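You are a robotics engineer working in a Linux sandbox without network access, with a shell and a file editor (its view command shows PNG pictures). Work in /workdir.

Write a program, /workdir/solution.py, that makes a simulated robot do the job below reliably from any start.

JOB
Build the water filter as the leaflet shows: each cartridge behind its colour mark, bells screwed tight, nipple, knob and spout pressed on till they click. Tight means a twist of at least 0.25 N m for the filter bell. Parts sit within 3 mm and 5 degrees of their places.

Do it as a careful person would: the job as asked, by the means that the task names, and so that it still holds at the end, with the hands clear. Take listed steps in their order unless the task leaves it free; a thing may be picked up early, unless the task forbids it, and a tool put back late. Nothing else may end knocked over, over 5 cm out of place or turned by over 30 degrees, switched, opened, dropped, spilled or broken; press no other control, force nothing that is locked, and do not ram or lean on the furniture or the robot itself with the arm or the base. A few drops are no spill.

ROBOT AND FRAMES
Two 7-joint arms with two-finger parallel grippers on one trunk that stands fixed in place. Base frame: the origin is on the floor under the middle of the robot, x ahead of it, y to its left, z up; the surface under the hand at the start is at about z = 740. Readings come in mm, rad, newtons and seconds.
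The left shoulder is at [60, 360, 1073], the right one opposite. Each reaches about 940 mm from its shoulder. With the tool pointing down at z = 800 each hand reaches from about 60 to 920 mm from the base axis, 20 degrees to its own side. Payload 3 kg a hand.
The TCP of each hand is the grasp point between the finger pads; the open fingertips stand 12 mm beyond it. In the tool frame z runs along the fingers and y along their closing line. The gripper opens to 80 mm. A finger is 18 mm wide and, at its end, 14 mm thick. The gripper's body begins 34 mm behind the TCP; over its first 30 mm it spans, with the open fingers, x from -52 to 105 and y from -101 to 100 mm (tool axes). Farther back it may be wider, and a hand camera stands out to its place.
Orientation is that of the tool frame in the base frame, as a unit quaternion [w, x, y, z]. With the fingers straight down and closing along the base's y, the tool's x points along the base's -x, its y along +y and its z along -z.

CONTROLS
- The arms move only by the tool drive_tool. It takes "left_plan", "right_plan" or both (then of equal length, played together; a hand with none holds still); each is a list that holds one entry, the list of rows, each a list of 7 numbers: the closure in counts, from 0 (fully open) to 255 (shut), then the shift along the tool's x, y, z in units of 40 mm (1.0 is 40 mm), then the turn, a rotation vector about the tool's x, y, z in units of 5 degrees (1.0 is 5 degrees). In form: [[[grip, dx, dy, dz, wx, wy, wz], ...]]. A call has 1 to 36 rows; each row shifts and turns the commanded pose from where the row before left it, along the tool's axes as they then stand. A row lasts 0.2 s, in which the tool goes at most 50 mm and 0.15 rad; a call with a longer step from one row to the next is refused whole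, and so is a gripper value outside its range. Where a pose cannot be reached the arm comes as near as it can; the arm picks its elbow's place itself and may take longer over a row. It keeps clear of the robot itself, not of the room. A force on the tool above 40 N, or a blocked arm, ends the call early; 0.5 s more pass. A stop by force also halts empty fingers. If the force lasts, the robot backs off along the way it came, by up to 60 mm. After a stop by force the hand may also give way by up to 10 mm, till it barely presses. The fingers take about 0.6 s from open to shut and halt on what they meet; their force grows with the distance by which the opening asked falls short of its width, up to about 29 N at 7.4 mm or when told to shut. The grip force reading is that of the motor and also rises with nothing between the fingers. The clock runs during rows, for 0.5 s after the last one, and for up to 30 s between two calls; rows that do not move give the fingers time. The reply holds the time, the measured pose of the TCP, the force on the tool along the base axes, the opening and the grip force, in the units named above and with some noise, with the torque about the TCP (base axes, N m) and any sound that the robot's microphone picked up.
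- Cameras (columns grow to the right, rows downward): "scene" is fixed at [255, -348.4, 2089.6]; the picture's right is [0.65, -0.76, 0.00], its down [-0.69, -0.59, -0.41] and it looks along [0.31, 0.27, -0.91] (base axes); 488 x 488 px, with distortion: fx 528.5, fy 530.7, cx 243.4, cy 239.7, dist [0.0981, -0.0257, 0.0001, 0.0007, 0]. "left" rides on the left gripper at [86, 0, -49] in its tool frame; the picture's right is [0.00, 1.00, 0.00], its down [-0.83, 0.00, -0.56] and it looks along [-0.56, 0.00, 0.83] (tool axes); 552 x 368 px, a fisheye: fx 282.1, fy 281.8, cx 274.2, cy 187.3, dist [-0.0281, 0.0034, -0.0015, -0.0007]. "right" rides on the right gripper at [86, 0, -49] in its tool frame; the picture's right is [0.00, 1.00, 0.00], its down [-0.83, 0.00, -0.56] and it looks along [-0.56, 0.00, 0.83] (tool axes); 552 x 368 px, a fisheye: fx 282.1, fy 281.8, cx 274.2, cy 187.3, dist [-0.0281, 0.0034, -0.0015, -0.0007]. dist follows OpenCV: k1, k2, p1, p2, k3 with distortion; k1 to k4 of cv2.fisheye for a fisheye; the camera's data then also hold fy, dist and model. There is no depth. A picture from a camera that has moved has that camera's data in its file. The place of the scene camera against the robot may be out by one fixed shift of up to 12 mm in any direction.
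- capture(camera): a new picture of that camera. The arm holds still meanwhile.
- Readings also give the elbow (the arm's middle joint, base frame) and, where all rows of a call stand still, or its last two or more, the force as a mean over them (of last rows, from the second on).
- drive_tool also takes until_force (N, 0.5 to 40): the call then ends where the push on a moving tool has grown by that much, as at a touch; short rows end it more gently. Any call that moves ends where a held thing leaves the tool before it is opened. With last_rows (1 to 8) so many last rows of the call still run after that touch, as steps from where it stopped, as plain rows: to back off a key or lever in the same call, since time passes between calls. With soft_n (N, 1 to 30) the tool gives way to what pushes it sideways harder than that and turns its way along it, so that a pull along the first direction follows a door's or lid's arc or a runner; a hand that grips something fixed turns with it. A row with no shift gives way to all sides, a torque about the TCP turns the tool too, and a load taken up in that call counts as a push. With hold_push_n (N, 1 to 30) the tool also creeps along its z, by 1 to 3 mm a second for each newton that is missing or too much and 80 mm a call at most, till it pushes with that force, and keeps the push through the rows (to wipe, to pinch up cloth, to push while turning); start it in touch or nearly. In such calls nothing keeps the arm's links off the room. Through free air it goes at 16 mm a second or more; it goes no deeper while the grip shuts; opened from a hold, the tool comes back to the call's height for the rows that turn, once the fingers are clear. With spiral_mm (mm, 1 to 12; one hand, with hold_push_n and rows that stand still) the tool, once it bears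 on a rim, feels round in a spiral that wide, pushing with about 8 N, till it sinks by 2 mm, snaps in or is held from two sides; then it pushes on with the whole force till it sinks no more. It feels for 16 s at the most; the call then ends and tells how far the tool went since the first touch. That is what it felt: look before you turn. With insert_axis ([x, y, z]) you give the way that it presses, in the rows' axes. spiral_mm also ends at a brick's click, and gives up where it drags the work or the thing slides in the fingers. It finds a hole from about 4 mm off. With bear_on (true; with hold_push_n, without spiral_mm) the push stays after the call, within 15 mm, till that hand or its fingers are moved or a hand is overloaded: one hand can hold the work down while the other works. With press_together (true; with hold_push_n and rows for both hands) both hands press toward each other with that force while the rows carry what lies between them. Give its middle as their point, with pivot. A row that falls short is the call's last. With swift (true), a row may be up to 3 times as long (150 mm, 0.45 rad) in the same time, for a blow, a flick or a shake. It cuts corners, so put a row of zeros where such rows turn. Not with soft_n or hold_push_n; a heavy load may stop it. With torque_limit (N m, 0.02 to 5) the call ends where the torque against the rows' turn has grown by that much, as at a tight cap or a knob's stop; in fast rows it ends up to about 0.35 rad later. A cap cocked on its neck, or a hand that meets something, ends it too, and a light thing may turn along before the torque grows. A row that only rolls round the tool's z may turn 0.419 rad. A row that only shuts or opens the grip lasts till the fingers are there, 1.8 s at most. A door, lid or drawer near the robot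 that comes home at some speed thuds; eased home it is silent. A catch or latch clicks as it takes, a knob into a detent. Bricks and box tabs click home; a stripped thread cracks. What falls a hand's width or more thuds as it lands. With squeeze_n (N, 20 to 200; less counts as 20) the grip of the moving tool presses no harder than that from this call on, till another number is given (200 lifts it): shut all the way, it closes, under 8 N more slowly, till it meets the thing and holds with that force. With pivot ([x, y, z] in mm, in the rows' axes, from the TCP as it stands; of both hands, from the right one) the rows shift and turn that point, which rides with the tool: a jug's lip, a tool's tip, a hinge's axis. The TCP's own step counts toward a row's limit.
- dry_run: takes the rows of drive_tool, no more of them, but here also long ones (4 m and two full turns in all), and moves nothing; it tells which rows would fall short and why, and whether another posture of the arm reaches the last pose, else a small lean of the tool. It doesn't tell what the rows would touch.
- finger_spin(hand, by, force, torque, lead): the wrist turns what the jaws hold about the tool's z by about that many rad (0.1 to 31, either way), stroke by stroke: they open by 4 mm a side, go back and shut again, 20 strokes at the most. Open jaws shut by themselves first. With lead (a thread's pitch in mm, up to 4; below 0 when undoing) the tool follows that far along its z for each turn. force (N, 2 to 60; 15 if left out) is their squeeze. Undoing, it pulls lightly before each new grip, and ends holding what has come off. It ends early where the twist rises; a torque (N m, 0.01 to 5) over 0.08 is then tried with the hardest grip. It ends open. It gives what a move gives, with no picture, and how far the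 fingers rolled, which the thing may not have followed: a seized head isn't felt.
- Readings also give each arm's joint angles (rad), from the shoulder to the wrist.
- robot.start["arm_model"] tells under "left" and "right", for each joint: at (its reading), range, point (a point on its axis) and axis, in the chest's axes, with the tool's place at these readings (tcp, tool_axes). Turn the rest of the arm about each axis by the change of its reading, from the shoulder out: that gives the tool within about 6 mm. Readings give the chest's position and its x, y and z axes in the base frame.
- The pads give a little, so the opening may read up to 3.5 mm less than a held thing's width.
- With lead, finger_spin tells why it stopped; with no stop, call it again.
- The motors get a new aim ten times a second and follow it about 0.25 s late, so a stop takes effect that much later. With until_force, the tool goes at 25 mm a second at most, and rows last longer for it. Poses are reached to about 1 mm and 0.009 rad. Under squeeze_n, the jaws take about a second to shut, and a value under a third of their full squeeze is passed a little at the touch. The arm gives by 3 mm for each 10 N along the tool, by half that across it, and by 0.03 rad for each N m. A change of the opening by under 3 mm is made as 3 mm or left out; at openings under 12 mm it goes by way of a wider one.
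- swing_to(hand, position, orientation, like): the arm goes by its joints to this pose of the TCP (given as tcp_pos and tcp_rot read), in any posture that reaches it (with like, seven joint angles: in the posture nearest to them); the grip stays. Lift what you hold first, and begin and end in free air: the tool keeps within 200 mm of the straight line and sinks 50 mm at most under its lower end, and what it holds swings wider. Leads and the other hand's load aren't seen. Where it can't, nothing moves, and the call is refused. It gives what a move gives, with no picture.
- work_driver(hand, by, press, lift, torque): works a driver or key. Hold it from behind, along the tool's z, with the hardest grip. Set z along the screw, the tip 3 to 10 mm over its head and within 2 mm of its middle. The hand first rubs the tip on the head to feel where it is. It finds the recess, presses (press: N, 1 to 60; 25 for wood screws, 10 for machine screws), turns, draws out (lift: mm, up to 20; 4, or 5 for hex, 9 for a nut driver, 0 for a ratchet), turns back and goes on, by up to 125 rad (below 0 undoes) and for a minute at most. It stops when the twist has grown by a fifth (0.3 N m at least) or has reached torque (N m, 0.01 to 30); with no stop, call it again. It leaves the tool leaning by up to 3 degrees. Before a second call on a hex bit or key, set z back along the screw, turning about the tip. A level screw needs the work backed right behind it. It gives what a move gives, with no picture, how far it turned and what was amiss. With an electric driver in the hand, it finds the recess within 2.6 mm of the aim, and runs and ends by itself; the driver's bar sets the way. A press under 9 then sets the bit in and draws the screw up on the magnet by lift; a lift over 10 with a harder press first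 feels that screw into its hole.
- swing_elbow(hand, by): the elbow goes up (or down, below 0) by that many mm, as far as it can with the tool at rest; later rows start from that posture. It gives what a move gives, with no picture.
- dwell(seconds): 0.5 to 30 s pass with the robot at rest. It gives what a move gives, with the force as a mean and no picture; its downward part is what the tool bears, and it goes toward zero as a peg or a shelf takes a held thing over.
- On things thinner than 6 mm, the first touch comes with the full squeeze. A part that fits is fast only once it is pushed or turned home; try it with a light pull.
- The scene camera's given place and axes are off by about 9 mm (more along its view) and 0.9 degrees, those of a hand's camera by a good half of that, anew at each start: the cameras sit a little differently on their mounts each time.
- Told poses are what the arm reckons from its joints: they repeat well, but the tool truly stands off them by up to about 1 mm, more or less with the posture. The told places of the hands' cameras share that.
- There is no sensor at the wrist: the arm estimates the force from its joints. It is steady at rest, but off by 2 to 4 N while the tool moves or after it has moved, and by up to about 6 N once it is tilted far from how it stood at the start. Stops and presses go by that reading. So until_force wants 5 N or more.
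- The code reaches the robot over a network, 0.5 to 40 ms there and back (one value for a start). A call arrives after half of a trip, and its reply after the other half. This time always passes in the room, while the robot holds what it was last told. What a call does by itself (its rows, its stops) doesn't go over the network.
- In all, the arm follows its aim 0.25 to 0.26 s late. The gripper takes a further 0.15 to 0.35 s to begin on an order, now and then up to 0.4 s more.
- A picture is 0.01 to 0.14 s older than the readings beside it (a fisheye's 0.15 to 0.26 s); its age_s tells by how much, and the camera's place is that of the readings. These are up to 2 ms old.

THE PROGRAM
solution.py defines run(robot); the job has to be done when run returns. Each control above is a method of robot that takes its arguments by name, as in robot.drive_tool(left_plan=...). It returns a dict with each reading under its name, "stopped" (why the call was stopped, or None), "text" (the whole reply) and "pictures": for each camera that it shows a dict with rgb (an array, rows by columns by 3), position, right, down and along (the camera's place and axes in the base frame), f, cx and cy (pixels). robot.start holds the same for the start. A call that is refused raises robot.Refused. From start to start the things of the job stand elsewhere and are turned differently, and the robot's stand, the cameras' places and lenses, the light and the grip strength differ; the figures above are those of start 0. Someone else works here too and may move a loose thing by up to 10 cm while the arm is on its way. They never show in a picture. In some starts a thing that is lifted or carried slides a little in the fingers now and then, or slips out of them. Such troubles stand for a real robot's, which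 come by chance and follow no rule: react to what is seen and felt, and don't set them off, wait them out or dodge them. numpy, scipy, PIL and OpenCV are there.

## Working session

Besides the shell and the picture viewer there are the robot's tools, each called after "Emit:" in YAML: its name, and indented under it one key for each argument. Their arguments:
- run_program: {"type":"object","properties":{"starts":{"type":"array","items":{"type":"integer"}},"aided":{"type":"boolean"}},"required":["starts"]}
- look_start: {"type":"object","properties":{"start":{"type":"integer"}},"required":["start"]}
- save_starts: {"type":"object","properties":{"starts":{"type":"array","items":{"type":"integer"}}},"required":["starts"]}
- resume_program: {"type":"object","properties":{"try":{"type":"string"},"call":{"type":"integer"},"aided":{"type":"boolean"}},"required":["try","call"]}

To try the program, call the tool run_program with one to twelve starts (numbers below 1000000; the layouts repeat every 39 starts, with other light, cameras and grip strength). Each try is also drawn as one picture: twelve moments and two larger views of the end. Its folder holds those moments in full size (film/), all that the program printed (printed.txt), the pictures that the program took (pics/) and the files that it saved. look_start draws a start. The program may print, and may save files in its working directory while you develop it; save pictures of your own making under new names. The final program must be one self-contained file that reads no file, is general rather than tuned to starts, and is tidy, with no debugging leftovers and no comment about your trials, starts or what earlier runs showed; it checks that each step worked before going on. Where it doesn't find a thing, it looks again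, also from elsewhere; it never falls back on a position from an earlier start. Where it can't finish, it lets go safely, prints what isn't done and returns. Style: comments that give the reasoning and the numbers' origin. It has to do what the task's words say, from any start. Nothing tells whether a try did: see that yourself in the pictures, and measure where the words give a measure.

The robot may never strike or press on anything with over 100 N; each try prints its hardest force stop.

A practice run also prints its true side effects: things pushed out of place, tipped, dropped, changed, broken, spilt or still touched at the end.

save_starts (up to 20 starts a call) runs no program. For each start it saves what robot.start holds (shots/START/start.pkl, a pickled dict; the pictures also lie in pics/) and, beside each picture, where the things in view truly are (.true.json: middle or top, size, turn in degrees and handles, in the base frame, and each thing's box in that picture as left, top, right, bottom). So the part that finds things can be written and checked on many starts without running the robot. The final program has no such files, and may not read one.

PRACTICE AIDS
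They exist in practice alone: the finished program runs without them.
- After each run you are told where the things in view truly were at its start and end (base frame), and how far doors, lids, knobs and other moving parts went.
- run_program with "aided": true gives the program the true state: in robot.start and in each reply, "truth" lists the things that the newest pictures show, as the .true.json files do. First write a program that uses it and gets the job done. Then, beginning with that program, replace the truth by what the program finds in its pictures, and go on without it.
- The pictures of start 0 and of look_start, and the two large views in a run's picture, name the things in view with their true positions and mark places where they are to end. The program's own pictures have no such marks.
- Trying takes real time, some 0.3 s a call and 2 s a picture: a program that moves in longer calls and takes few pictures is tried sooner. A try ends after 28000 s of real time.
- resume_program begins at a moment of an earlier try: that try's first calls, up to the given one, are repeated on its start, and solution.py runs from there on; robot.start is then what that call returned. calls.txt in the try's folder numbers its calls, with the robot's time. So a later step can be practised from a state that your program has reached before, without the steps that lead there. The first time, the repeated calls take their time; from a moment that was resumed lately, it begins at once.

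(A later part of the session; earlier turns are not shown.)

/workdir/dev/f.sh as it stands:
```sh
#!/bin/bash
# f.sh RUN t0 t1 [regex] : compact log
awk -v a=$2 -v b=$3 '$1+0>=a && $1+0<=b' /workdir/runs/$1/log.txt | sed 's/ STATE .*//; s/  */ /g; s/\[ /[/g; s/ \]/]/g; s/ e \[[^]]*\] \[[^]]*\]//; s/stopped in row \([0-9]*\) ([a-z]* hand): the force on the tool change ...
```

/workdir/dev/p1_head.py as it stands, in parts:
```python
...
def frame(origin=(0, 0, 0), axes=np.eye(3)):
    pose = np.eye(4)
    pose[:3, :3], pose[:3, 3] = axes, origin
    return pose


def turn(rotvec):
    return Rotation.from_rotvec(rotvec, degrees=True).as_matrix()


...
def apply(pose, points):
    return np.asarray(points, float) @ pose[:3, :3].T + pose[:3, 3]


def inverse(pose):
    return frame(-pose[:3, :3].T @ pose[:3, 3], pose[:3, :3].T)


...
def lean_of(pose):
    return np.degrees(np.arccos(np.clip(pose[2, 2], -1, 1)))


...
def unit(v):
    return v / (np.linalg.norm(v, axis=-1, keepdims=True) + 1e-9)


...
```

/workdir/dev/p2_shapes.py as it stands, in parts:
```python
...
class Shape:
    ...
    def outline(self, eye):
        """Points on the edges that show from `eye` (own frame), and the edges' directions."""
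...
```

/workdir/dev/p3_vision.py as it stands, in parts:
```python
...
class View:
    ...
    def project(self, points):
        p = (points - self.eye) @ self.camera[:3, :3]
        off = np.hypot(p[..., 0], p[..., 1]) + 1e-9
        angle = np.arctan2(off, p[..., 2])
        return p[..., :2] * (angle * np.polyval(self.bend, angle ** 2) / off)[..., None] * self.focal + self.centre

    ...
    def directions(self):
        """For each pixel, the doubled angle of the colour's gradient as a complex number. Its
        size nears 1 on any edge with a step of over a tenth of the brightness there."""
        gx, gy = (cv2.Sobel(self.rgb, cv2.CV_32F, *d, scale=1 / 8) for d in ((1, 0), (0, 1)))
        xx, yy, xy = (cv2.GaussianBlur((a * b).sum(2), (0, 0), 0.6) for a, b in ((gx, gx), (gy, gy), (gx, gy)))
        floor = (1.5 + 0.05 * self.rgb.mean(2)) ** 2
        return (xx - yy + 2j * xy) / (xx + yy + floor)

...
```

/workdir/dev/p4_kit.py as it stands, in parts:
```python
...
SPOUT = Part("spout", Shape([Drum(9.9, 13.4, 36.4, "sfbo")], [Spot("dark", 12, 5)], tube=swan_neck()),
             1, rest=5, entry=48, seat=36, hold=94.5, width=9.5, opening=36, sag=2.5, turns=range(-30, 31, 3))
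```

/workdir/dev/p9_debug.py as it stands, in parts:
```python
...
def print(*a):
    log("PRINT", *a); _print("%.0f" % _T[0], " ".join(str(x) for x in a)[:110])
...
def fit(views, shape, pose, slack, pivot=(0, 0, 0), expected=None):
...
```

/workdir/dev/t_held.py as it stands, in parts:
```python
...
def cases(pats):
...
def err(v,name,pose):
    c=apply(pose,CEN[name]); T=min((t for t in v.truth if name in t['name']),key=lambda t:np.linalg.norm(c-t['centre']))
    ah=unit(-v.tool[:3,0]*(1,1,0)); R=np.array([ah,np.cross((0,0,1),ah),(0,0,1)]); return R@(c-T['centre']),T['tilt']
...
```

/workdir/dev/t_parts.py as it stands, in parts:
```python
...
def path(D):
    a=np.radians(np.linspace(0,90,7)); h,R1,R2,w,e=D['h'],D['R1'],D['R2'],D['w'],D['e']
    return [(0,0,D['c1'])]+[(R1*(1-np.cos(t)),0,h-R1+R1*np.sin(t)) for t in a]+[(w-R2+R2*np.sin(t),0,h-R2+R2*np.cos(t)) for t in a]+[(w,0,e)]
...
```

```bash
cd /workdir; for s in 48 51; do echo == $s; W=230 dev/f.sh 023_start$s 680 850 'STEP|PRINT|TOUCH|fit spout|heard|spiral|went'; done; echo == 46;  W=200 dev/f.sh 023_start46 94 125 'PRINT|fit ring'; W=200 dev/f.sh 023_start46 630 670 'PRINT|fit knob'
```

```text
== 48
 690.0 fit spout v331 sc 0.80 [661.96 -384.51 744.97] lean [-0.19 -2.69] yaw -92.1 vs exp [-0.32 -0.31 -0.04] [0.06 0.2 0.66] | err [0.63 0.15 -1.48] tilt 2 yaw -3.0
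 694.9 fit spout v334 sc 0.85 [662.2 -384.7 745.01] lean [-0.31 -2.37] yaw -92.4 vs exp [0.17 0.26 0.04] [0.14 -0.32 -0.27] | err [0.59 0.38 -1.26] tilt 2 yaw -3.0
 702.0 fit spout v338 sc 0.28 [638.77 -188.23 925.34] lean [0.12 0.21] yaw -179.9 vs exp [0.06 -0.18 1.28] [0.08 -0.03 0.48] | err [1.92 1. 8.41] tilt 2 yaw -87.0
 702.0 fit spout v338 sc 0.50 [638.57 -188.94 911.73] lean [-0.19 0.59] yaw -176.6 vs exp [0.23 0.5 -12.34] [0.47 0.27 3.84] | err [1.39 -0.93 -5.35] tilt 2 yaw -87.0
 705.4 fit spout v340 sc 0.38 [663.09 -180.46 801.89] lean [-0.03 0.04] yaw 179.3 vs exp [0.21 -0.58 1.37] [-0.11 -0.06 0.49] | err [1.06 -1.03 -3.12] tilt 3 yaw -92.0
 705.4 fit spout v340 sc 0.54 [648.19 -185.09 794.21] lean [7.79 2.54] yaw 177.3 vs exp [15.03 4.35 -6.31] [2.66 -7.82 -1.27] | err [-3.74 -1.54 -7.65] tilt 3 yaw -92.0
 712.5 #342 r [660.2 -183.9 901.7] hd16 tl8 F [-0.3, 0.0, 0.2] o 9.2 g 42.7 ["TOUCH row 19
 726.0 PRINT spout: the spout did not click
 729.6 fit spout v355 sc 0.26 [589.61 -202.68 927.64] lean [0.06 -0.28] yaw 179.1 vs exp [0.06 -0.76 3.28] [-0.29 -0.04 0.18] | err [-1.31 1.43 -6.33] tilt 8 yaw -86.0
 729.6 fit spout v355 sc 0.49 [601.97 -199.71 931.39] lean [-6.92 -1.92] yaw -176.4 vs exp [-12.25 -3.97 7.03] [-1.77 7. 4.81] | err [2.56 0.06 -6.74] tilt 8 yaw -86.0
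 733.3 fit spout v357 sc 0.46 [662.9 -180.01 801.53] lean [-0.15 0.14] yaw 179.2 vs exp [-0.11 -0.29 1.93] [-0.16 0.02 -0.07] | err [1.71 0.59 -5.54] tilt 2 yaw -91.0
 733.3 fit spout v357 sc 0.53 [645.95 -183.14 796.19] lean [8.82 1.73] yaw 178.7 vs exp [16.8 3.04 -3.39] [1.58 -8.96 -0.31] | err [-3.61 -0.34 -7.26] tilt 2 yaw -91.0
 739.3 #359 r [665.8 -181. 901.2] hd11 tl1 F [-0.7, -0.1, 0.4] o 9.2 g 43.0 ["TOUCH row 14
 745.6 #360 r [666.6 -185.5 890.9] hd11 tl2 F [-0.55, 0.23, 6.45] o 9.2 g 43.0 ['the right tool went since the first touch: [0.6, -4.1, -10.6]', 'stopped in row 3 (right hand): it sank and bears again, or is held from two sides; t
 750.9 #364 r [666.8 -181.6 889.1] hd11 tl2 F [-3.22, 5.07, 13.12] o 9.2 g 43.2 ['heard: snap']
 756.9 fit spout v369 sc 0.54 [662.28 -183.21 771.03] lean [1.03 0.71] yaw -177.9 vs exp [-0.05 0.02 -4.97] [0.68 -1.05 1.31] | err [-0.4 -0.37 -4.45] tilt 0 yaw -87.0
 756.9 PRINT The filter is built.
 756.9 STEP clearing the left hand call 369
 756.9 STEP clearing the right hand call 369
== 51
 688.0 #318 r [695.1 -124.2 798.7] hd0 tl15 F [-1.5, 2.5, 0.5] o 26.1 g 40.4 ["TOUCH row 18
 694.6 #323 r [695.2 -124.3 797.2] hd0 tl15 F [-3.7, 0.82, 16.88] o 25.7 g 40.1 ['heard: snap']
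 700.1 STEP spout call 328
 713.9 fit spout v333 sc 0.74 [656.34 -423.07 745.05] lean [0.19 -2.75] yaw -83.0 vs exp [-1.66 0.86 -0.03] [0.18 0.25 -0.73] | err [-0.91 0.72 -1.43] tilt 2 yaw 7.0
 718.6 fit spout v336 sc 0.81 [656.24 -423.58 745.1] lean [0.21 -2.37] yaw -83.3 vs exp [0.49 -0.16 0.07] [-0.07 -0.37 -0.31] | err [-1.13 0.66 -1.17] tilt 2 yaw 7.0
 725.9 fit spout v340 sc 0.65 [670.7 -203.49 925.93] lean [0.13 -0.35] yaw 179.0 vs exp [-0.01 -0.13 0.87] [-0.01 -0.07 -0.45] | err [0.87 0.57 -1.] tilt 1 yaw -91.0
 725.9 fit spout v340 sc 0.65 [670.65 -203.42 925.67] lean [0.28 -0.36] yaw 178.8 vs exp [0.04 -0.2 0.61] [-0.02 -0.23 -0.67] | err [1.01 0.74 -1.18] tilt 1 yaw -91.0
 729.3 fit spout v342 sc 0.64 [691.22 -195.13 799.78] lean [0.35 -0.03] yaw 178.9 vs exp [0.06 0.34 -0.66] [-0.05 -0.06 -0.08] | err [0.67 0.39 -1.05] tilt 0 yaw -91.0
 729.3 fit spout v342 sc 0.61 [690.18 -195.62 797.64] lean [1.31 0.57] yaw 178.1 vs exp [1.08 0.85 -2.8] [0.56 -1. -0.88] | err [0.85 1.04 -2.73] tilt 0 yaw -91.0
 735.9 #344 r [695.8 -193.6 882.7] hd20 tl0 F [1.1, 2.3, 0.5] o 9.4 g 40.0 ["TOUCH row 17
 742.5 #349 r [696.4 -192.8 881.5] hd20 tl1 F [-2.67, 2.59, 16.53] o 9.4 g 40.1 ['heard: snap']
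 748.1 fit spout v354 sc 0.27 [695.41 -196.21 768.52] lean [0.45 -0.49] yaw 179.7 vs exp [-0.03 0.2 -7.48] [-0.49 -0.45 -0.83] | err [0.98 -3.68 -7.26] tilt 0 yaw -90.0
 748.1 PRINT spout: the spout does not sit in its place
 750.1 fit spout v357 sc 0.37 [695.58 -195.18 771.74] lean [-0.97 0.46] yaw -177.8 vs exp [0.04 -0.09 -4.26] [0.48 0.96 1.6] | err [-0.62 -2.73 -4.75] tilt 0 yaw -90.0
 750.1 PRINT The filter is built.
 750.1 STEP clearing the left hand call 357
 750.1 STEP clearing the right hand call 357
== 46
 102.3 fit ring v63 sc 0.37 [636.62 265.16 751.98] lean [0. -0.] yaw -12.0 vs exp [-0.2 -0.18 -0.02] [0. 0. 0.] | err [10.62 -2.84 -0.02] tilt 0 yaw -102.0
 107.0 fit ring v66 sc 0.21 [634.81 266.88 751.95] lean [0. -0.] yaw -12.0 vs exp [0.15 -0.18 -0.03] [0. 0. 0.] | err [5.81 -0.12 -6.05] tilt 20 yaw -102.0
 107.0 PRINT seal ring 2: the seal ring is no longer where it was
 115.2 fit ring v72 sc 0.52 [645.85 355.59 752.07] lean [-0. 0.] yaw -9.0 vs exp [-0.43 0.14 0.07] [-0. -0. 0.] | err [1.85 1.59 0.07] tilt 0 yaw -102.0
 120.0 fit ring v75 sc 0.35 [648.04 355.62 752.29] lean [-0. 0.] yaw -9.0 vs exp [0.23 0.08 0.22] [-0. -0. -0.] | err [4.04 1.62 0.29] tilt 0 yaw -102.0
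 649.0 fit knob v315 sc 0.05 [623.52 -218.38 744.] lean [0. 0.] yaw -5.2 vs exp [0.26 0.49 0.] [-0. 0. -0.] | err [-45.48 15.62 0.] tilt 0 yaw -95.0
 649.0 PRINT knob: the knob is no longer where it was
 659.5 fit knob v321 sc 0.93 [669.98 -233.85 743.94] lean [-0. 0.] yaw -43.3 vs exp [0.17 0.2 -0.06] [0. -0. -0.] | err [0.98 0.15 -0.06] tilt 0 yaw -95.0
 664.3 fit knob v324 sc 0.89 [670.82 -235.15 743.96] lean [0. -0.] yaw -43.3 vs exp [0.45 0.03 0.02] [-0. 0. 0.] | err [1.82 -1.15 -0.04] tilt 0 yaw -95.0
```

```bash
cd /workdir; cat dev/show.py | head -50; python3 dev/show.py 023_start53 349 353 355 427 023_start48 338 340 357 369 023_start51 354 cols=3 sc=0.9
```

```text
"""show.py RUN [n ...|a-b] : overlays of the fits in these views"""
import sys; sys.path.insert(0,'/workdir/dev')
from tools import *
import glob
def dbg(run): return pickle.load(open(glob.glob(f'/workdir/runs/{run}/debug.pkl')[0],'rb'))
def mk(s): return Shape([Drum(*d) for d in s[0]],[],s[1],s[2])
def view(D,n,mount=None):
    d=D['views'][n]; pic=dict(d['pic']); pic['rgb']=cv2.imdecode(pic['rgb'],1); v=View(pic,d['tool'],d['opening'],d['mount'] if mount is None else mount); v.raw=pic['rgb']; v.truth=d['truth']; v.n=n; return v
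def overlay(D,n,sc,box=None,only=None):
    v=view(D,n); im=(255*(v.raw[:,:,::-1]/255.)**.7).astype(np.uint8); im=cv2.resize(im,None,fx=sc,fy=sc,interpolation=cv2.INTER_CUBIC); c=None
    for f in D['fits']:
        if f['n']!=n: continue
        v.in_front=[(mk(s),p) for s,p in f['front']]; P,_=v.outline(mk(f['shape']),f['pose']); W=apply(f['pose'],P); W=W[v.usable[v.pixels(W)]>0]; uv=(v.project(W)+.5)*sc-.5
        if f['name']!='base' and len(uv): c=(uv.min(0)+uv.max(0))/2
        for u,w in uv: cv2.circle(im,(int(round(u*8)),int(round(w*8))),5,(0,255,0) if f['name']=='base' else (0,0,255),-1,cv2.LINE_AA,3)
    if box: im=cv2.getRectSubPix(im,box,tuple(float(int(x)) for x in (c if c is not None else np.array(im.shape[1::-1])/2)))
    im=np.ascontiguousarray(im[::-1,::-1]); cv2.putText(im,str(n),(5,20),0,.7,(255,0,255),2); return im
if __name__=='__main__':
    o=dict(a.split('=') for a in sys.argv[1:] if '=' in a); ims=[]
    for a in sys.argv[1:]:
        if '=' in a: continue
        if 'start' in a: D=dbg(a); continue
        lo,hi=(map(int,a.split('-')) if '-' in a else (int(a),int(a)))
        ims+=[overlay(D,n,float(o.get('sc',.9)),eval(o['box']) if 'box' in o else None) for n in D['views'] if lo<=n<=hi]
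    grid(ims,int(o.get('cols',3)))
```

View /workdir/v/a.png

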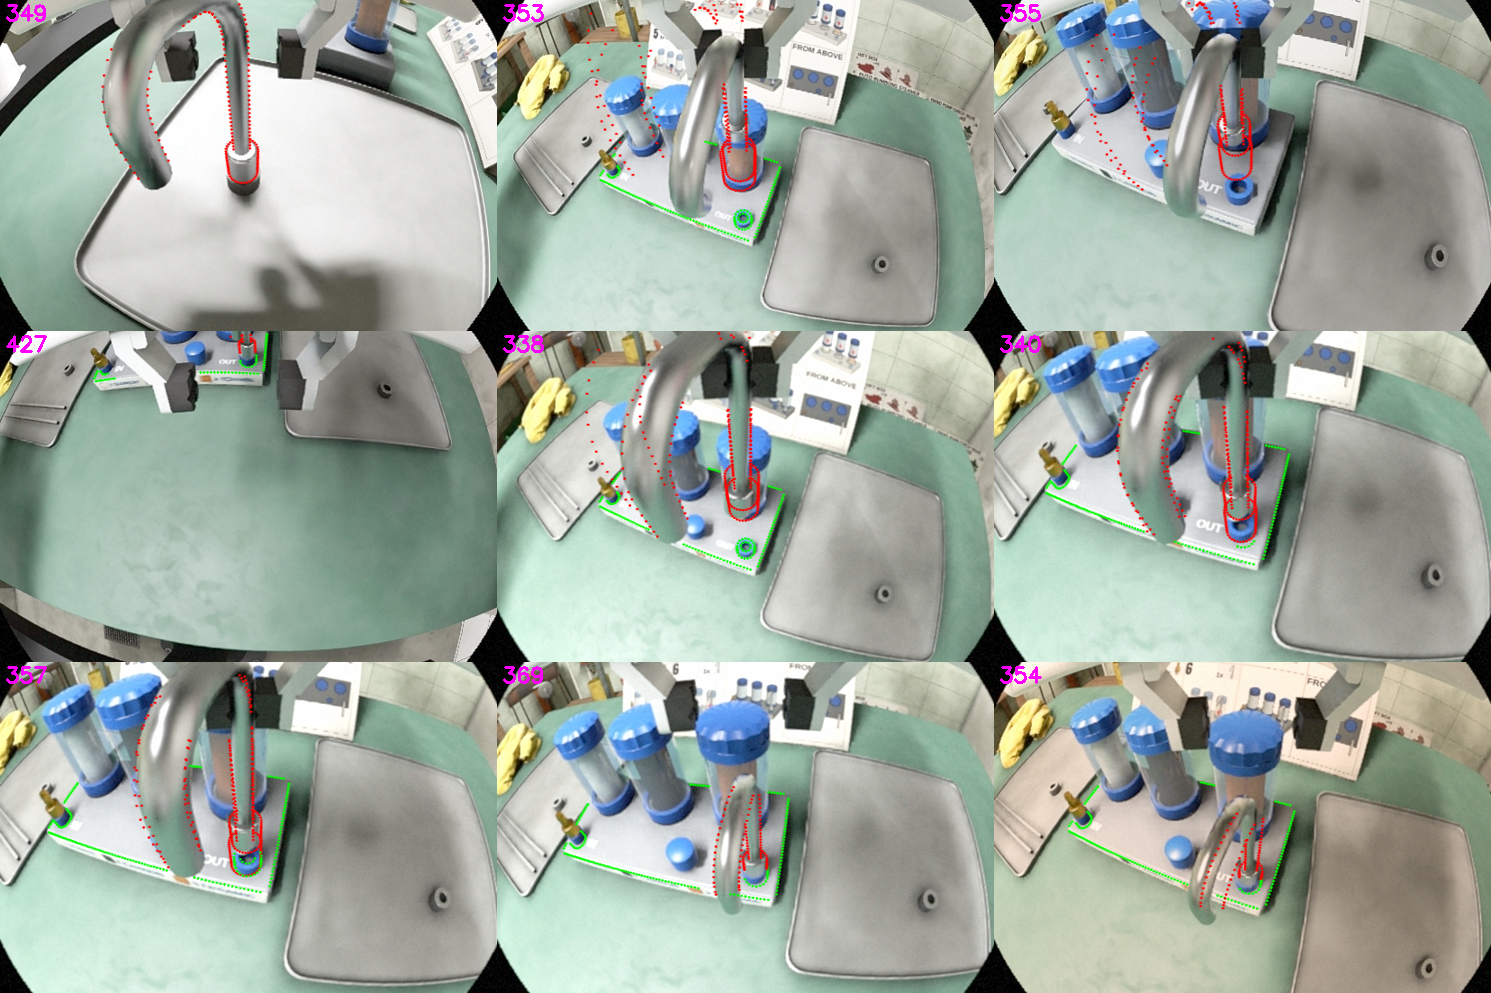

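```bash
cd /workdir; cat dev/tools.py; cat dev/t_held2.py; nproc; python3 dev/show.py 023_start53 353 355 387 416 023_start48 338 340 cols=3 sc=1.6 "box=(490,590)"
```

```text
import pickle,json,sys,time
src=''.join(open(f'/workdir/dev/{n}.py').read() for n in ('p1_head','p2_shapes','p3_vision','p4_kit')); exec(src)
np.set_printoptions(suppress=True,precision=2,linewidth=200)
def load(path,mount=np.eye(4),hand=None):
    r=pickle.load(open('/workdir/runs/'+path+'.pkl','rb')); h,pic=list(r['pictures'].items())[0]; rd=r.get('read')
    if rd is None:
        A=np.array([pic['right'],pic['down'],pic['along']]).T@np.array([[0,1,0],[-.829,0,-.559],[-.559,0,.829]]); Q=Rotation.from_matrix(A); q=Q.as_quat(); rd={h+'_tcp_rot':[q[3],*q[:3]],h+'_tcp_pos':pic['position']-Q.apply([86,0,-49]),h+'_opening':80}
    q=rd[h+'_tcp_rot']
    v=View(pic,frame(rd[h+'_tcp_pos'],Rotation.from_quat([*q[1:],q[0]]).as_matrix()),rd[h+'_opening'],mount); v.raw=pic['rgb']; v.truth=r.get('truth'); v.name=path; return v
def draw(v,items,sc=2,box=None,gam=.75):
    im=(255*(v.raw[:,:,::-1]/255.)**gam).astype(np.uint8); im[v.usable==0]=im[v.usable==0]//2+np.uint8([40,0,40])
    im=cv2.resize(im,None,fx=sc,fy=sc,interpolation=cv2.INTER_CUBIC); allp=[]
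    for shape,pose in items:
        P,n=v.outline(shape,pose); uv=(v.project(apply(pose,P))+.5)*sc-.5; allp.append(uv)
        for u,w in uv: cv2.circle(im,(int(round(u*8)),int(round(w*8))),6,(0,0,255),-1,cv2.LINE_AA,3)
    if box:
        uv=np.vstack(allp); c=(uv.min(0)+uv.max(0))/2 if len(uv) else np.array(im.shape[1::-1])/2; im=cv2.getRectSubPix(im,box,(float(int(c[0])),float(int(c[1]))))
    return np.ascontiguousarray(im[::-1,::-1])
def grid(ims,cols,out='/workdir/v/a.png'):
    ims=list(ims)
    while len(ims)%cols: ims.append(ims[0]*0)
    cv2.imwrite(out,np.vstack([np.hstack(ims[i:i+cols]) for i in range(0,len(ims),cols)]))
def mshow(m): return np.r_[m[:3,3],Rotation.from_matrix(m[:3,:3]).as_rotvec(degrees=True)]
from scipy.spatial import cKDTree
def dimstep(build,D,keys,items,span=1.5,sig=1.0):
    """one Gauss-Newton step on dimensions; items = [(view,pose)]"""
    S=build(D); M=[v.match(S,p,span) for v,p in items]
    def res(D):
        S=build(D); o=[]
        for (v,p),m in zip(items,M):
            P,n=v.outline(S,p); uv=v.project(apply(p,P)); u0=v.project(apply(p,m.points))
            if not len(u0): continue
            i=cKDTree(np.hstack([uv,3*n])).query(np.hstack([u0,3*m.normals]))[1]
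            o.append(((uv[i]-m.found)*n[i]).sum(1))
        return np.concatenate(o)
    w=np.concatenate([m.weights for m in M]); r=res(D); J=np.stack([np.clip((res({**D,k:D[k]+.1})-r)/.1,-8,8) for k in keys],1); x=np.zeros(len(keys))
    for _ in range(6):
        t=w/np.sqrt(1+((r+J@x)/.4)**2); x=-np.linalg.lstsq(np.vstack([J*t[:,None],np.eye(len(keys))/sig]),np.r_[r*t,np.zeros(len(keys))],rcond=None)[0]
    return {**D,**{k:round(float(D[k]+d),2) for k,d in zip(keys,x)}},np.median(np.abs(r[w>.3]))
import sys; sys.path.insert(0,'/workdir/dev')
from t_held import *
import time
np.set_printoptions(precision=1,floatmode='fixed',sign=' ')
for run,f,v,expected,b in cases(sys.argv[1:]):
    if f['name']!='spout': continue
    part=SPOUT; shape=replace(part.shape,spots=[]); pv=(0,0,part.hold+10); t=time.time()
    pads, closing = apply(v.tool, (0, 0, 2.9)), v.tool[:3, 1]
    poses=[nudge(expected,np.r_[0,0,drop,angle*closing+(0,0,yaw)],pads) for angle in np.arange(-9,9.1,1.5) for yaw in range(-8,9,2) for drop in (-16,-8,0,8)]
    slides = v.grid(pads, (-3, 3), (0, 0), (-4,4)) @ np.c_[np.cross(closing, (0, 0, 1)), closing, (0, 0, 1)].T
    h=v.scan(shape,poses,slides)[0]; s=fit([v],shape,h.pose,(1,1,8,3,4,5),pv,expected)
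    print(run,f['n'],'hit %.2f'%h.score,'fit %.2f'%s.score,*err(v,'spout',s.pose),'%.1f'%lean_of(s.pose),rotvec_of(inverse(expected)@s.pose),'old %.2f'%f['score'],'%.1fs'%(time.time()-t))
2
```

View /workdir/v/a.png

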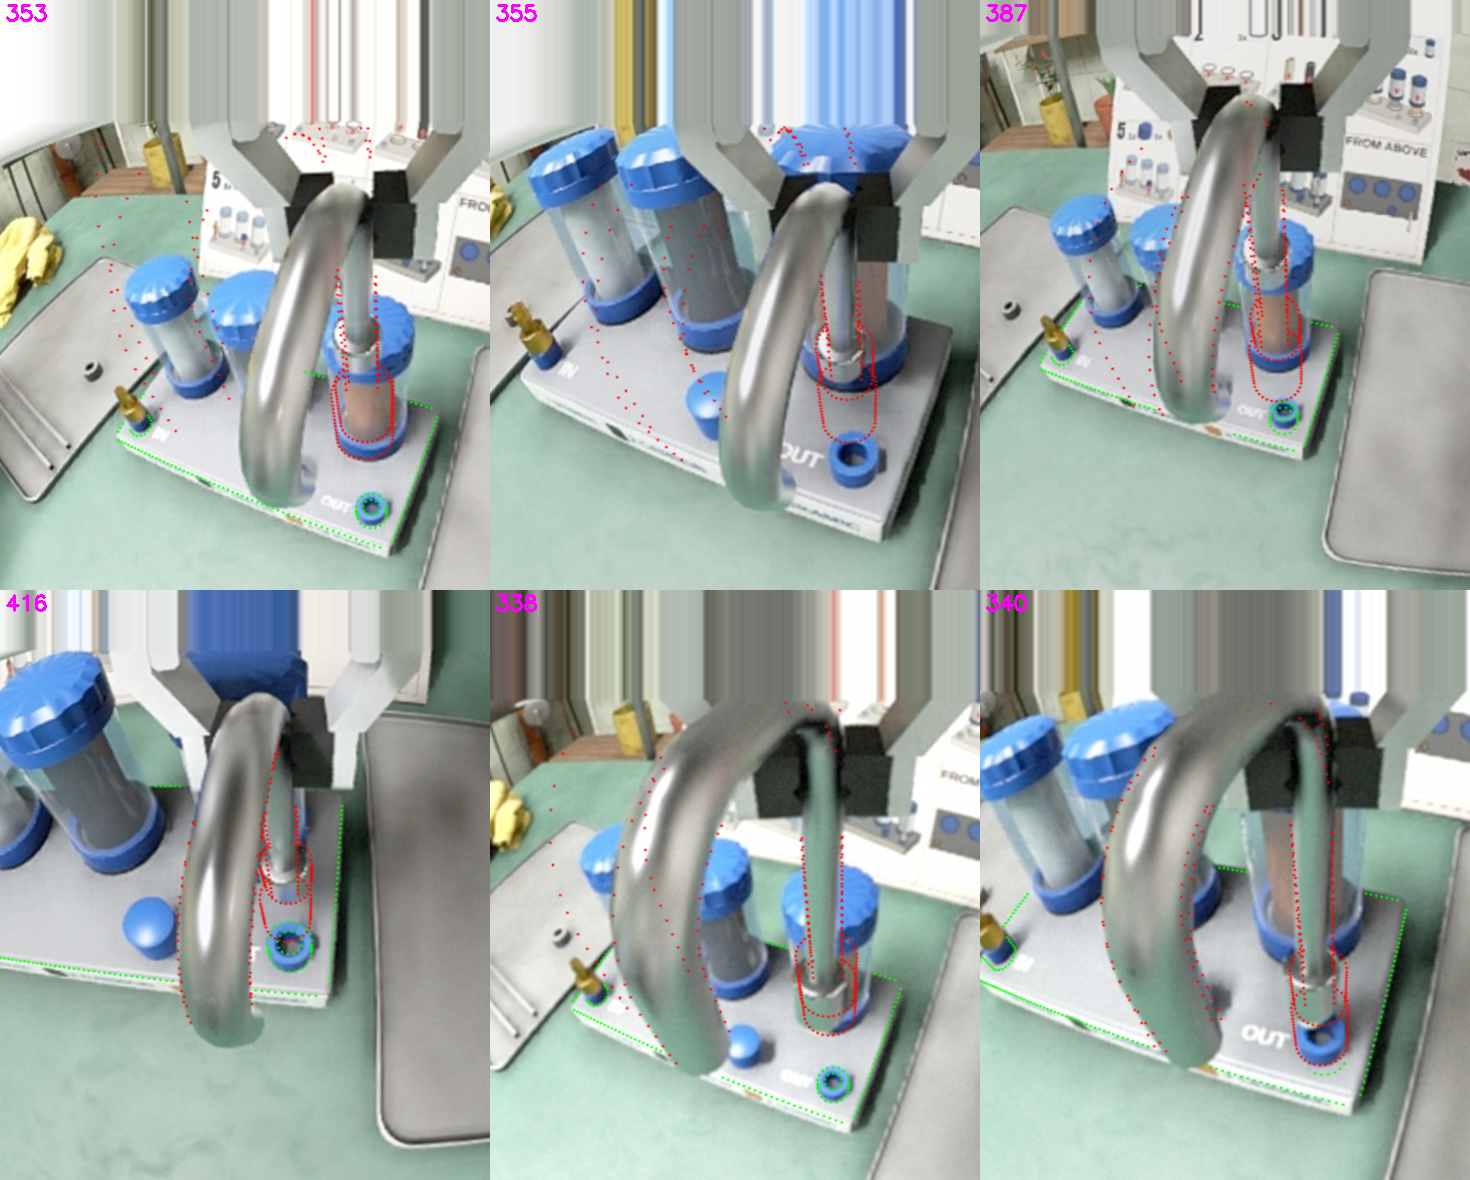

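```bash
cd /workdir; cat dev/t_held.py | head -30; cat > dev/t_hunt.py <<'EOF'
import sys; sys.path.insert(0,'/workdir/dev')
from t_held import *
import time
np.set_printoptions(precision=1,floatmode='fixed',sign=' ')
def hunt(self, shape, pose, hinge, spread, N=6000, shares=(0.15,0.1,0.06,0.04,0.025,0.015,0), seed=0):
    rng=np.random.default_rng(seed)
    points, along = shape.outline(apply(inverse(pose), self.eye))
    local=inverse(hinge)@pose
    ends=apply(local,np.stack([points,points+0.1*along]))
    twists=rng.uniform(-1,1,(N,6))*spread
    for share in shares:
        uv=self.project(apply(hinge,ends[:,None]@turn(twists[:,3:]).transpose(0,2,1)+twists[:,None,:3]))
        t=unit(uv[1]-uv[0]); r=np.clip(np.rint(uv[0,...,1]).astype(int),0,367); c=np.clip(np.rint(uv[0,...,0]).astype(int),0,551)
        blur=max(0.5,share*25)
        d=cv2.GaussianBlur(self.directions.real,(0,0),blur)+1j*cv2.GaussianBlur(self.directions.imag,(0,0),blur)
        us=self.usable[r,c]
        sc=(-(d[r,c]*(t[...,0]-1j*t[...,1])**2).real*us).sum(1)/np.maximum(us.sum(1),0.5*len(points))
        best=twists[np.argsort(-sc)[:N//100]]
        twists=best.repeat(30,0)+rng.normal(size=(len(best)*30,6))*spread*share
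    return hinge@frame(best[0,:3],turn(best[0,3:]))@local, sc.max(), best[0]
if __name__=='__main__':
  for run,f,v,expected,b in cases(sys.argv[1:]):
    if f['name']!='spout': continue
    part=SPOUT; shape=replace(part.shape,spots=[]); pv=(0,0,part.hold+10); t=time.time()
    pads, closing = apply(v.tool, (0, 0, 2.9)), v.tool[:3, 1]
    hinge=frame(pads+(0,0,-8),Rotation.from_matrix(np.c_[np.cross(closing,(0,0,1)),closing,(0,0,1)]).as_matrix())
    p,sc,tw=hunt(v,shape,expected,hinge,np.array([12,1,22,1.5,28,12]))
    s=fit([v],shape,p,(1,1,2,1,2,2),pv)
    print(run,f['n'],'hit %.2f'%sc,tw,'fit %.2f'%s.score,*err(v,'spout',s.pose),'%.1f'%lean_of(s.pose),'old %.2f'%f['score'],'%.1fs'%(time.time()-t))
EOF
python3 dev/t_hunt.py 023 2>&1 | cut -c1-220
```

```text
import sys; sys.path.insert(0,'/workdir/dev')
from show import *
PARTS={'ring':RING,'cartridge':CARTRIDGES['white'],'bell':BELL,'nipple':NIPPLE,'knob':KNOB,'spout':SPOUT}
CEN={"ring": (0, 0, 2), "cartridge": (0, 0, 48), "bell": (0, 0, 59.3), "knob": (0, 0, 11), "base": (0, 0, 29), "nipple": (0, 0, 24), "spout": (29, 0, 73.3)}
def cases(pats):
  for run in sorted(g for p in pats for g in glob.glob(f'/workdir/runs/{p}*')):
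    D=dbg(run.split('/')[-1]); F=D['fits']; grasp=None
    for i,f in enumerate(F):
        if f['name']=='base': continue
        if f['expected'] is None: grasp=None; continue
        if f['front']: continue
        v=view(D,f['n'])
        if grasp is None: grasp=inverse(f['expected'])@v.tool
        b=F[i+1] if i+1<len(F) and F[i+1]['name']=='base' else None
        yield run[-11:],f,v,v.tool@inverse(grasp),b
def err(v,name,pose):
    c=apply(pose,CEN[name]); T=min((t for t in v.truth if name in t['name']),key=lambda t:np.linalg.norm(c-t['centre']))
    ah=unit(-v.tool[:3,0]*(1,1,0)); R=np.array([ah,np.cross((0,0,1),ah),(0,0,1)]); return R@(c-T['centre']),T['tilt']
if __name__=='__main__':
  np.set_printoptions(precision=1,floatmode='fixed',sign=' ')
  out=[]
  for run,f,v,expected,b in cases(sys.argv[1:]):
    part=PARTS[f['name']]; shape=replace(part.shape,spots=[]); pv=(0,0,part.hold+10)
    h=v.scan(shape,[expected],v.grid(expected[:3,3],(0,0),(0,0),(-3,3)))[0]
    t=fit([v],shape,h.pose,(.2,.5,2,.3,.2,0 if part is not SPOUT else 2),pv,expected)
    e0,tl=err(v,f['name'],expected); e1,_=err(v,f['name'],t.pose); e2,_=err(v,f['name'],f['pose'])
    out.append((f['name'],run,f['n'],'tilt %d'%tl,'exp',e0,'%.1f'%lean_of(expected),'| tight %.2f'%t.score,e1,'%.1f'%lean_of(t.pose),'| loose %.2f'%f['score'],e2,'%.1f'%lean_of(f['pose']),f['score']-t.score,e0,e1,e2))
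  for n in PARTS:
    o=[x for x in out if x[0]==n]
    if not o: continue
023_start39 358 hit 0.70 [ 0.2  0.1 -0.9 -0.2  0.4 -1.3] fit 0.70 [ 1.2  0.0  0.1] 0 0.5 old 0.61 0.6s
023_start39 358 hit 0.70 [ 0.2  0.1 -0.9 -0.2  0.4 -1.3] fit 0.70 [ 1.2  0.0  0.1] 0 0.5 old 0.72 0.5s
023_start39 360 hit 0.61 [ 0.8  0.4 -0.2 -0.2 -0.2 -1.2] fit 0.61 [ 2.1  0.5 -0.5] 0 0.2 old 0.59 0.5s
023_start39 360 hit 0.61 [ 0.8  0.4 -0.2 -0.2 -0.2 -1.2] fit 0.61 [ 2.1  0.5 -0.5] 0 0.2 old 0.62 0.5s
023_start40 337 hit 0.69 [10.8  0.4 -1.2 -0.6  8.9  6.1] fit 0.64 [ 6.9 -3.2  3.2] 1 8.4 old 0.54 0.5s
023_start40 337 hit 0.69 [10.8  0.4 -1.2 -0.6  8.9  6.1] fit 0.64 [ 6.9 -3.2  3.2] 1 8.4 old 0.64 0.5s
023_start40 339 hit 0.67 [ 3.1 -0.5 -1.4  0.2 -0.5 -2.1] fit 0.64 [ 2.4  0.2 -1.1] 0 0.3 old 0.54 0.5s
023_start40 339 hit 0.67 [ 3.1 -0.5 -1.4  0.2 -0.5 -2.1] fit 0.64 [ 2.4  0.2 -1.1] 0 0.3 old 0.63 0.6s
023_start41 354 hit 0.70 [ 9.0  0.3 -0.2 -0.4  9.8  6.4] fit 0.63 [ 4.4 -3.5  4.9] 0 9.8 old 0.65 0.6s
023_start41 354 hit 0.70 [ 9.0  0.3 -0.2 -0.4  9.8  6.4] fit 0.63 [ 4.4 -3.5  4.9] 0 9.8 old 0.67 0.5s
023_start41 356 hit 0.69 [  7.2   1.0 -10.1  -0.9   0.6  -6.8] fit 0.67 [  7.6   3.2 -10.4] 1 1.9 old 0.66 0.5s
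023_start41 356 hit 0.69 [  7.2   1.0 -10.1  -0.9   0.6  -6.8] fit 0.67 [  7.6   3.2 -10.4] 1 1.9 old 0.67 0.5s
023_start42 337 hit 0.65 [ 1.0 -0.9 -1.2  0.7  1.0 -0.6] fit 0.68 [ 0.2 -0.6 -0.6] 0 0.7 old 0.58 0.5s
023_start42 337 hit 0.65 [ 1.0 -0.9 -1.2  0.7  1.0 -0.6] fit 0.68 [ 0.2 -0.6 -0.6] 0 0.7 old 0.61 0.4s
023_start42 339 hit 0.63 [  8.8   0.3 -11.8  -1.5   0.2  -3.9] fit 0.63 [  8.4   1.6 -11.9] 0 1.9 old 0.54 0.4s
023_start42 339 hit 0.63 [  8.8   0.3 -11.8  -1.5   0.2  -3.9] fit 0.63 [  8.4   1.6 -11.9] 0 1.9 old 0.62 0.4s
023_start46 354 hit 0.71 [14.6 -0.2 -8.5  0.3  7.0  2.8] fit 0.68 [11.6 -0.6 -5.2] 0 7.1 old 0.71 0.5s
023_start46 354 hit 0.71 [14.6 -0.2 -8.5  0.3  7.0  2.8] fit 0.68 [11.6 -0.6 -5.2] 0 7.1 old 0.72 0.5s
023_start46 356 hit 0.67 [ 2.1 -0.1 -1.5  0.2 -0.1 -1.5] fit 0.64 [ 1.5 -0.1 -0.1] 0 0.3 old 0.66 0.5s
023_start46 356 hit 0.67 [ 2.1 -0.1 -1.5  0.2 -0.1 -1.5] fit 0.64 [ 1.5 -0.1 -0.1] 0 0.3 old 0.67 0.5s
023_start47 339 hit 0.68 [ 1.7 -1.1 -1.7  0.5  1.1 -2.0] fit 0.70 [ 0.2 -1.2  0.0] 0 1.0 old 0.63 0.5s
023_start47 339 hit 0.68 [ 1.7 -1.1 -1.7  0.5  1.1 -2.0] fit 0.70 [ 0.2 -1.2  0.0] 0 1.0 old 0.66 0.5s
023_start47 341 hit 0.66 [ 1.6 -0.6 -0.7  0.2  0.4 -1.9] fit 0.67 [ 0.9 -0.4  0.3] 1 0.6 old 0.65 0.4s
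023_start47 341 hit 0.66 [ 1.6 -0.6 -0.7  0.2  0.4 -1.9] fit 0.67 [ 0.9 -0.4  0.3] 1 0.6 old 0.67 0.4s
023_start48 338 hit 0.65 [  4.3   0.8 -19.0   2.0  -1.1  -2.5] fit 0.66 [  6.7   3.1 -10.4] 2 2.5 old 0.28 0.5s
023_start48 338 hit 0.65 [  4.3   0.8 -19.0   2.0  -1.1  -2.5] fit 0.66 [  6.7   3.1 -10.4] 2 2.5 old 0.50 0.5s
023_start48 340 hit 0.53 [ 10.3   0.5  -4.2   1.0 -18.5  -2.9] fit 0.54 [20.6  1.9 -2.1] 3 18.3 old 0.38 0.5s
023_start48 340 hit 0.53 [ 10.3   0.5  -4.2   1.0 -18.5  -2.9] fit 0.54 [20.6  1.9 -2.1] 3 18.3 old 0.54 0.5s
023_start48 355 hit 0.63 [  8.8   1.0 -12.7   1.0   4.8   5.1] fit 0.60 [ 8.2  1.2 -2.4] 8 3.6 old 0.26 0.5s
023_start48 355 hit 0.63 [  8.8   1.0 -12.7   1.0   4.8   5.1] fit 0.60 [ 8.2  1.2 -2.4] 8 3.6 old 0.49 0.5s
023_start48 357 hit 0.71 [-2.2  0.6 -7.1  1.0 -0.1  8.0] fit 0.68 [ 0.5  0.1 -0.5] 2 2.0 old 0.46 0.5s
023_start48 357 hit 0.71 [-2.2  0.6 -7.1  1.0 -0.1  8.0] fit 0.68 [ 0.5  0.1 -0.5] 2 2.0 old 0.53 0.5s
023_start49 341 hit 0.70 [ 2.4 -0.8 -0.6 -0.3  0.4 -1.0] fit 0.69 [ 0.5 -1.8  0.2] 0 0.6 old 0.58 0.5s
023_start49 341 hit 0.70 [ 2.4 -0.8 -0.6 -0.3  0.4 -1.0] fit 0.69 [ 0.5 -1.8  0.2] 0 0.6 old 0.69 0.5s
023_start49 343 hit 0.60 [ 2.9 -1.1 -1.4  0.5  0.1 -2.8] fit 0.60 [ 2.1 -1.3 -0.4] 0 0.0 old 0.51 0.5s
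023_start49 343 hit 0.60 [ 2.9 -1.1 -1.4  0.5  0.1 -2.8] fit 0.60 [ 2.1 -1.3 -0.4] 0 0.0 old 0.60 0.5s
023_start50 345 hit 0.75 [ 1.0 -0.6 -1.6  0.3  1.1 -1.8] fit 0.77 [-0.1 -0.6 -0.5] 0 0.6 old 0.73 0.4s
023_start50 345 hit 0.75 [ 1.0 -0.6 -1.6  0.3  1.1 -1.8] fit 0.77 [-0.1 -0.6 -0.5] 0 0.6 old 0.75 0.4s
023_start50 347 hit 0.64 [  6.5  -0.1 -10.7  -1.1   0.5  -5.2] fit 0.60 [  7.0   1.3 -10.7] 0 1.4 old 0.62 0.4s
023_start50 347 hit 0.64 [  6.5  -0.1 -10.7  -1.1   0.5  -5.2] fit 0.60 [  7.0   1.3 -10.7] 0 1.4 old 0.59 0.4s
023_start51 340 hit 0.67 [ 1.2 -0.3 -0.3  0.2  0.1 -1.9] fit 0.64 [ 1.3  0.4  0.1] 1 0.5 old 0.65 0.4s
023_start51 340 hit 0.67 [ 1.2 -0.3 -0.3  0.2  0.1 -1.9] fit 0.64 [ 1.3  0.4  0.1] 1 0.5 old 0.65 0.4s
023_start51 342 hit 0.65 [ 1.5 -0.3 -1.1 -0.1  0.5 -1.3] fit 0.62 [ 1.3  0.3 -0.4] 0 0.4 old 0.64 0.4s
023_start51 342 hit 0.65 [ 1.5 -0.3 -1.1 -0.1  0.5 -1.3] fit 0.62 [ 1.3  0.3 -0.4] 0 0.4 old 0.61 0.4s
023_start52 351 hit 0.75 [ 0.9 -0.1 -0.6  0.3  0.5 -0.9] fit 0.72 [ 0.5  0.0 -0.4] 0 0.3 old 0.72 0.4s
023_start52 351 hit 0.75 [ 0.9 -0.1 -0.6  0.3  0.5 -0.9] fit 0.72 [ 0.5  0.0 -0.4] 0 0.3 old 0.74 0.4s
023_start52 353 hit 0.67 [ 5.8  0.8 -8.2 -1.3  0.2 -4.9] fit 0.65 [ 6.4  2.5 -8.3] 0 1.1 old 0.63 0.4s
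023_start52 353 hit 0.67 [ 5.8  0.8 -8.2 -1.3  0.2 -4.9] fit 0.65 [ 6.4  2.5 -8.3] 0 1.1 old 0.63 0.4s
023_start53 353 hit 0.68 [  6.7  -0.2 -11.0   1.2 -23.4   7.7] fit 0.72 [-0.1 -0.1 -0.8] 23 23.1 old 0.27 0.4s
023_start53 353 hit 0.68 [  6.7  -0.2 -11.0   1.2 -23.4   7.7] fit 0.72 [-0.1 -0.1 -0.8] 23 23.1 old 0.26 0.4s
023_start53 355 hit 0.70 [  5.1  -0.3 -10.8   1.3 -21.4   8.0] fit 0.72 [ 0.3 -0.6 -0.8] 22 22.0 old 0.04 0.4s
023_start53 355 hit 0.70 [  5.1  -0.3 -10.8   1.3 -21.4   8.0] fit 0.72 [ 0.3 -0.6 -0.8] 22 22.0 old 0.20 0.4s
023_start53 358 hit 0.65 [  3.8  -0.5  -9.2   1.3 -22.0   7.9] fit 0.62 [ 0.0  0.4 -0.9] 22 22.2 old 0.20 0.4s
023_start53 358 hit 0.65 [  3.8  -0.5  -9.2   1.3 -22.0   7.9] fit 0.62 [ 0.0  0.4 -0.9] 22 22.2 old 0.34 0.5s
023_start53 360 hit 0.66 [  4.4  -0.1  -9.1   1.6 -21.7   8.3] fit 0.58 [-0.7 -0.4 -0.9] 22 22.2 old 0.23 0.5s
023_start53 360 hit 0.66 [  4.4  -0.1  -9.1   1.6 -21.7   8.3] fit 0.58 [-0.7 -0.4 -0.9] 22 22.2 old 0.32 0.5s
023_start53 362 hit 0.67 [  4.2  -0.2  -8.2   1.2 -21.9   8.6] fit 0.55 [-1.3 -0.7 -0.3] 22 22.2 old 0.25 0.5s
023_start53 362 hit 0.67 [  4.2  -0.2  -8.2   1.2 -21.9   8.6] fit 0.55 [-1.3 -0.7 -0.3] 22 22.2 old 0.32 0.5s
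023_start53 364 hit 0.69 [  7.9   0.4 -17.7   1.5 -23.3   6.8] fit 0.60 [ 4.5  1.3 -9.6] 21 24.0 old 0.05 0.5s
023_start53 364 hit 0.69 [  7.9   0.4 -17.7   1.5 -23.3   6.8] fit 0.60 [ 4.5  1.3 -9.6] 21 24.0 old 0.33 0.5s
023_start53 387 hit 0.64 [  3.3  -0.7  -4.2  -1.1 -21.9  10.9] fit 0.67 [-0.4 -0.9  0.9] 27 27.3 old 0.15 0.4s
023_start53 387 hit 0.64 [  3.3  -0.7  -4.2  -1.1 -21.9  10.9] fit 0.67 [-0.4 -0.9  0.9] 27 27.3 old 0.42 0.5s
023_start53 389 hit 0.71 [  3.4  -0.2  -9.9   1.6 -22.8   9.9] fit 0.57 [-0.2 -0.6 -0.7] 14 14.9 old 0.28 0.5s
023_start53 389 hit 0.71 [  3.4  -0.2  -9.9   1.6 -22.8   9.9] fit 0.57 [-0.2 -0.6 -0.7] 14 14.9 old 0.47 0.5s
023_start53 414 hit 0.56 [ 7.6 -0.8 16.4  1.2  8.2  7.1] fit 0.54 [-7.4  3.1 36.1] 19 12.2 old 0.09 0.5s
023_start53 414 hit 0.56 [ 7.6 -0.8 16.4  1.2  8.2  7.1] fit 0.54 [-7.4  3.1 36.1] 19 12.2 old 0.54 0.5s
023_start53 416 hit 0.62 [  4.1  -0.6  -4.8   1.3 -27.0  13.5] fit 0.46 [ 5.4  0.2 -3.7] 8 13.8 old 0.28 0.4s
023_start53 416 hit 0.62 [  4.1  -0.6  -4.8   1.3 -27.0  13.5] fit 0.46 [ 5.4  0.2 -3.7] 8 13.8 old 0.52 0.4s
```

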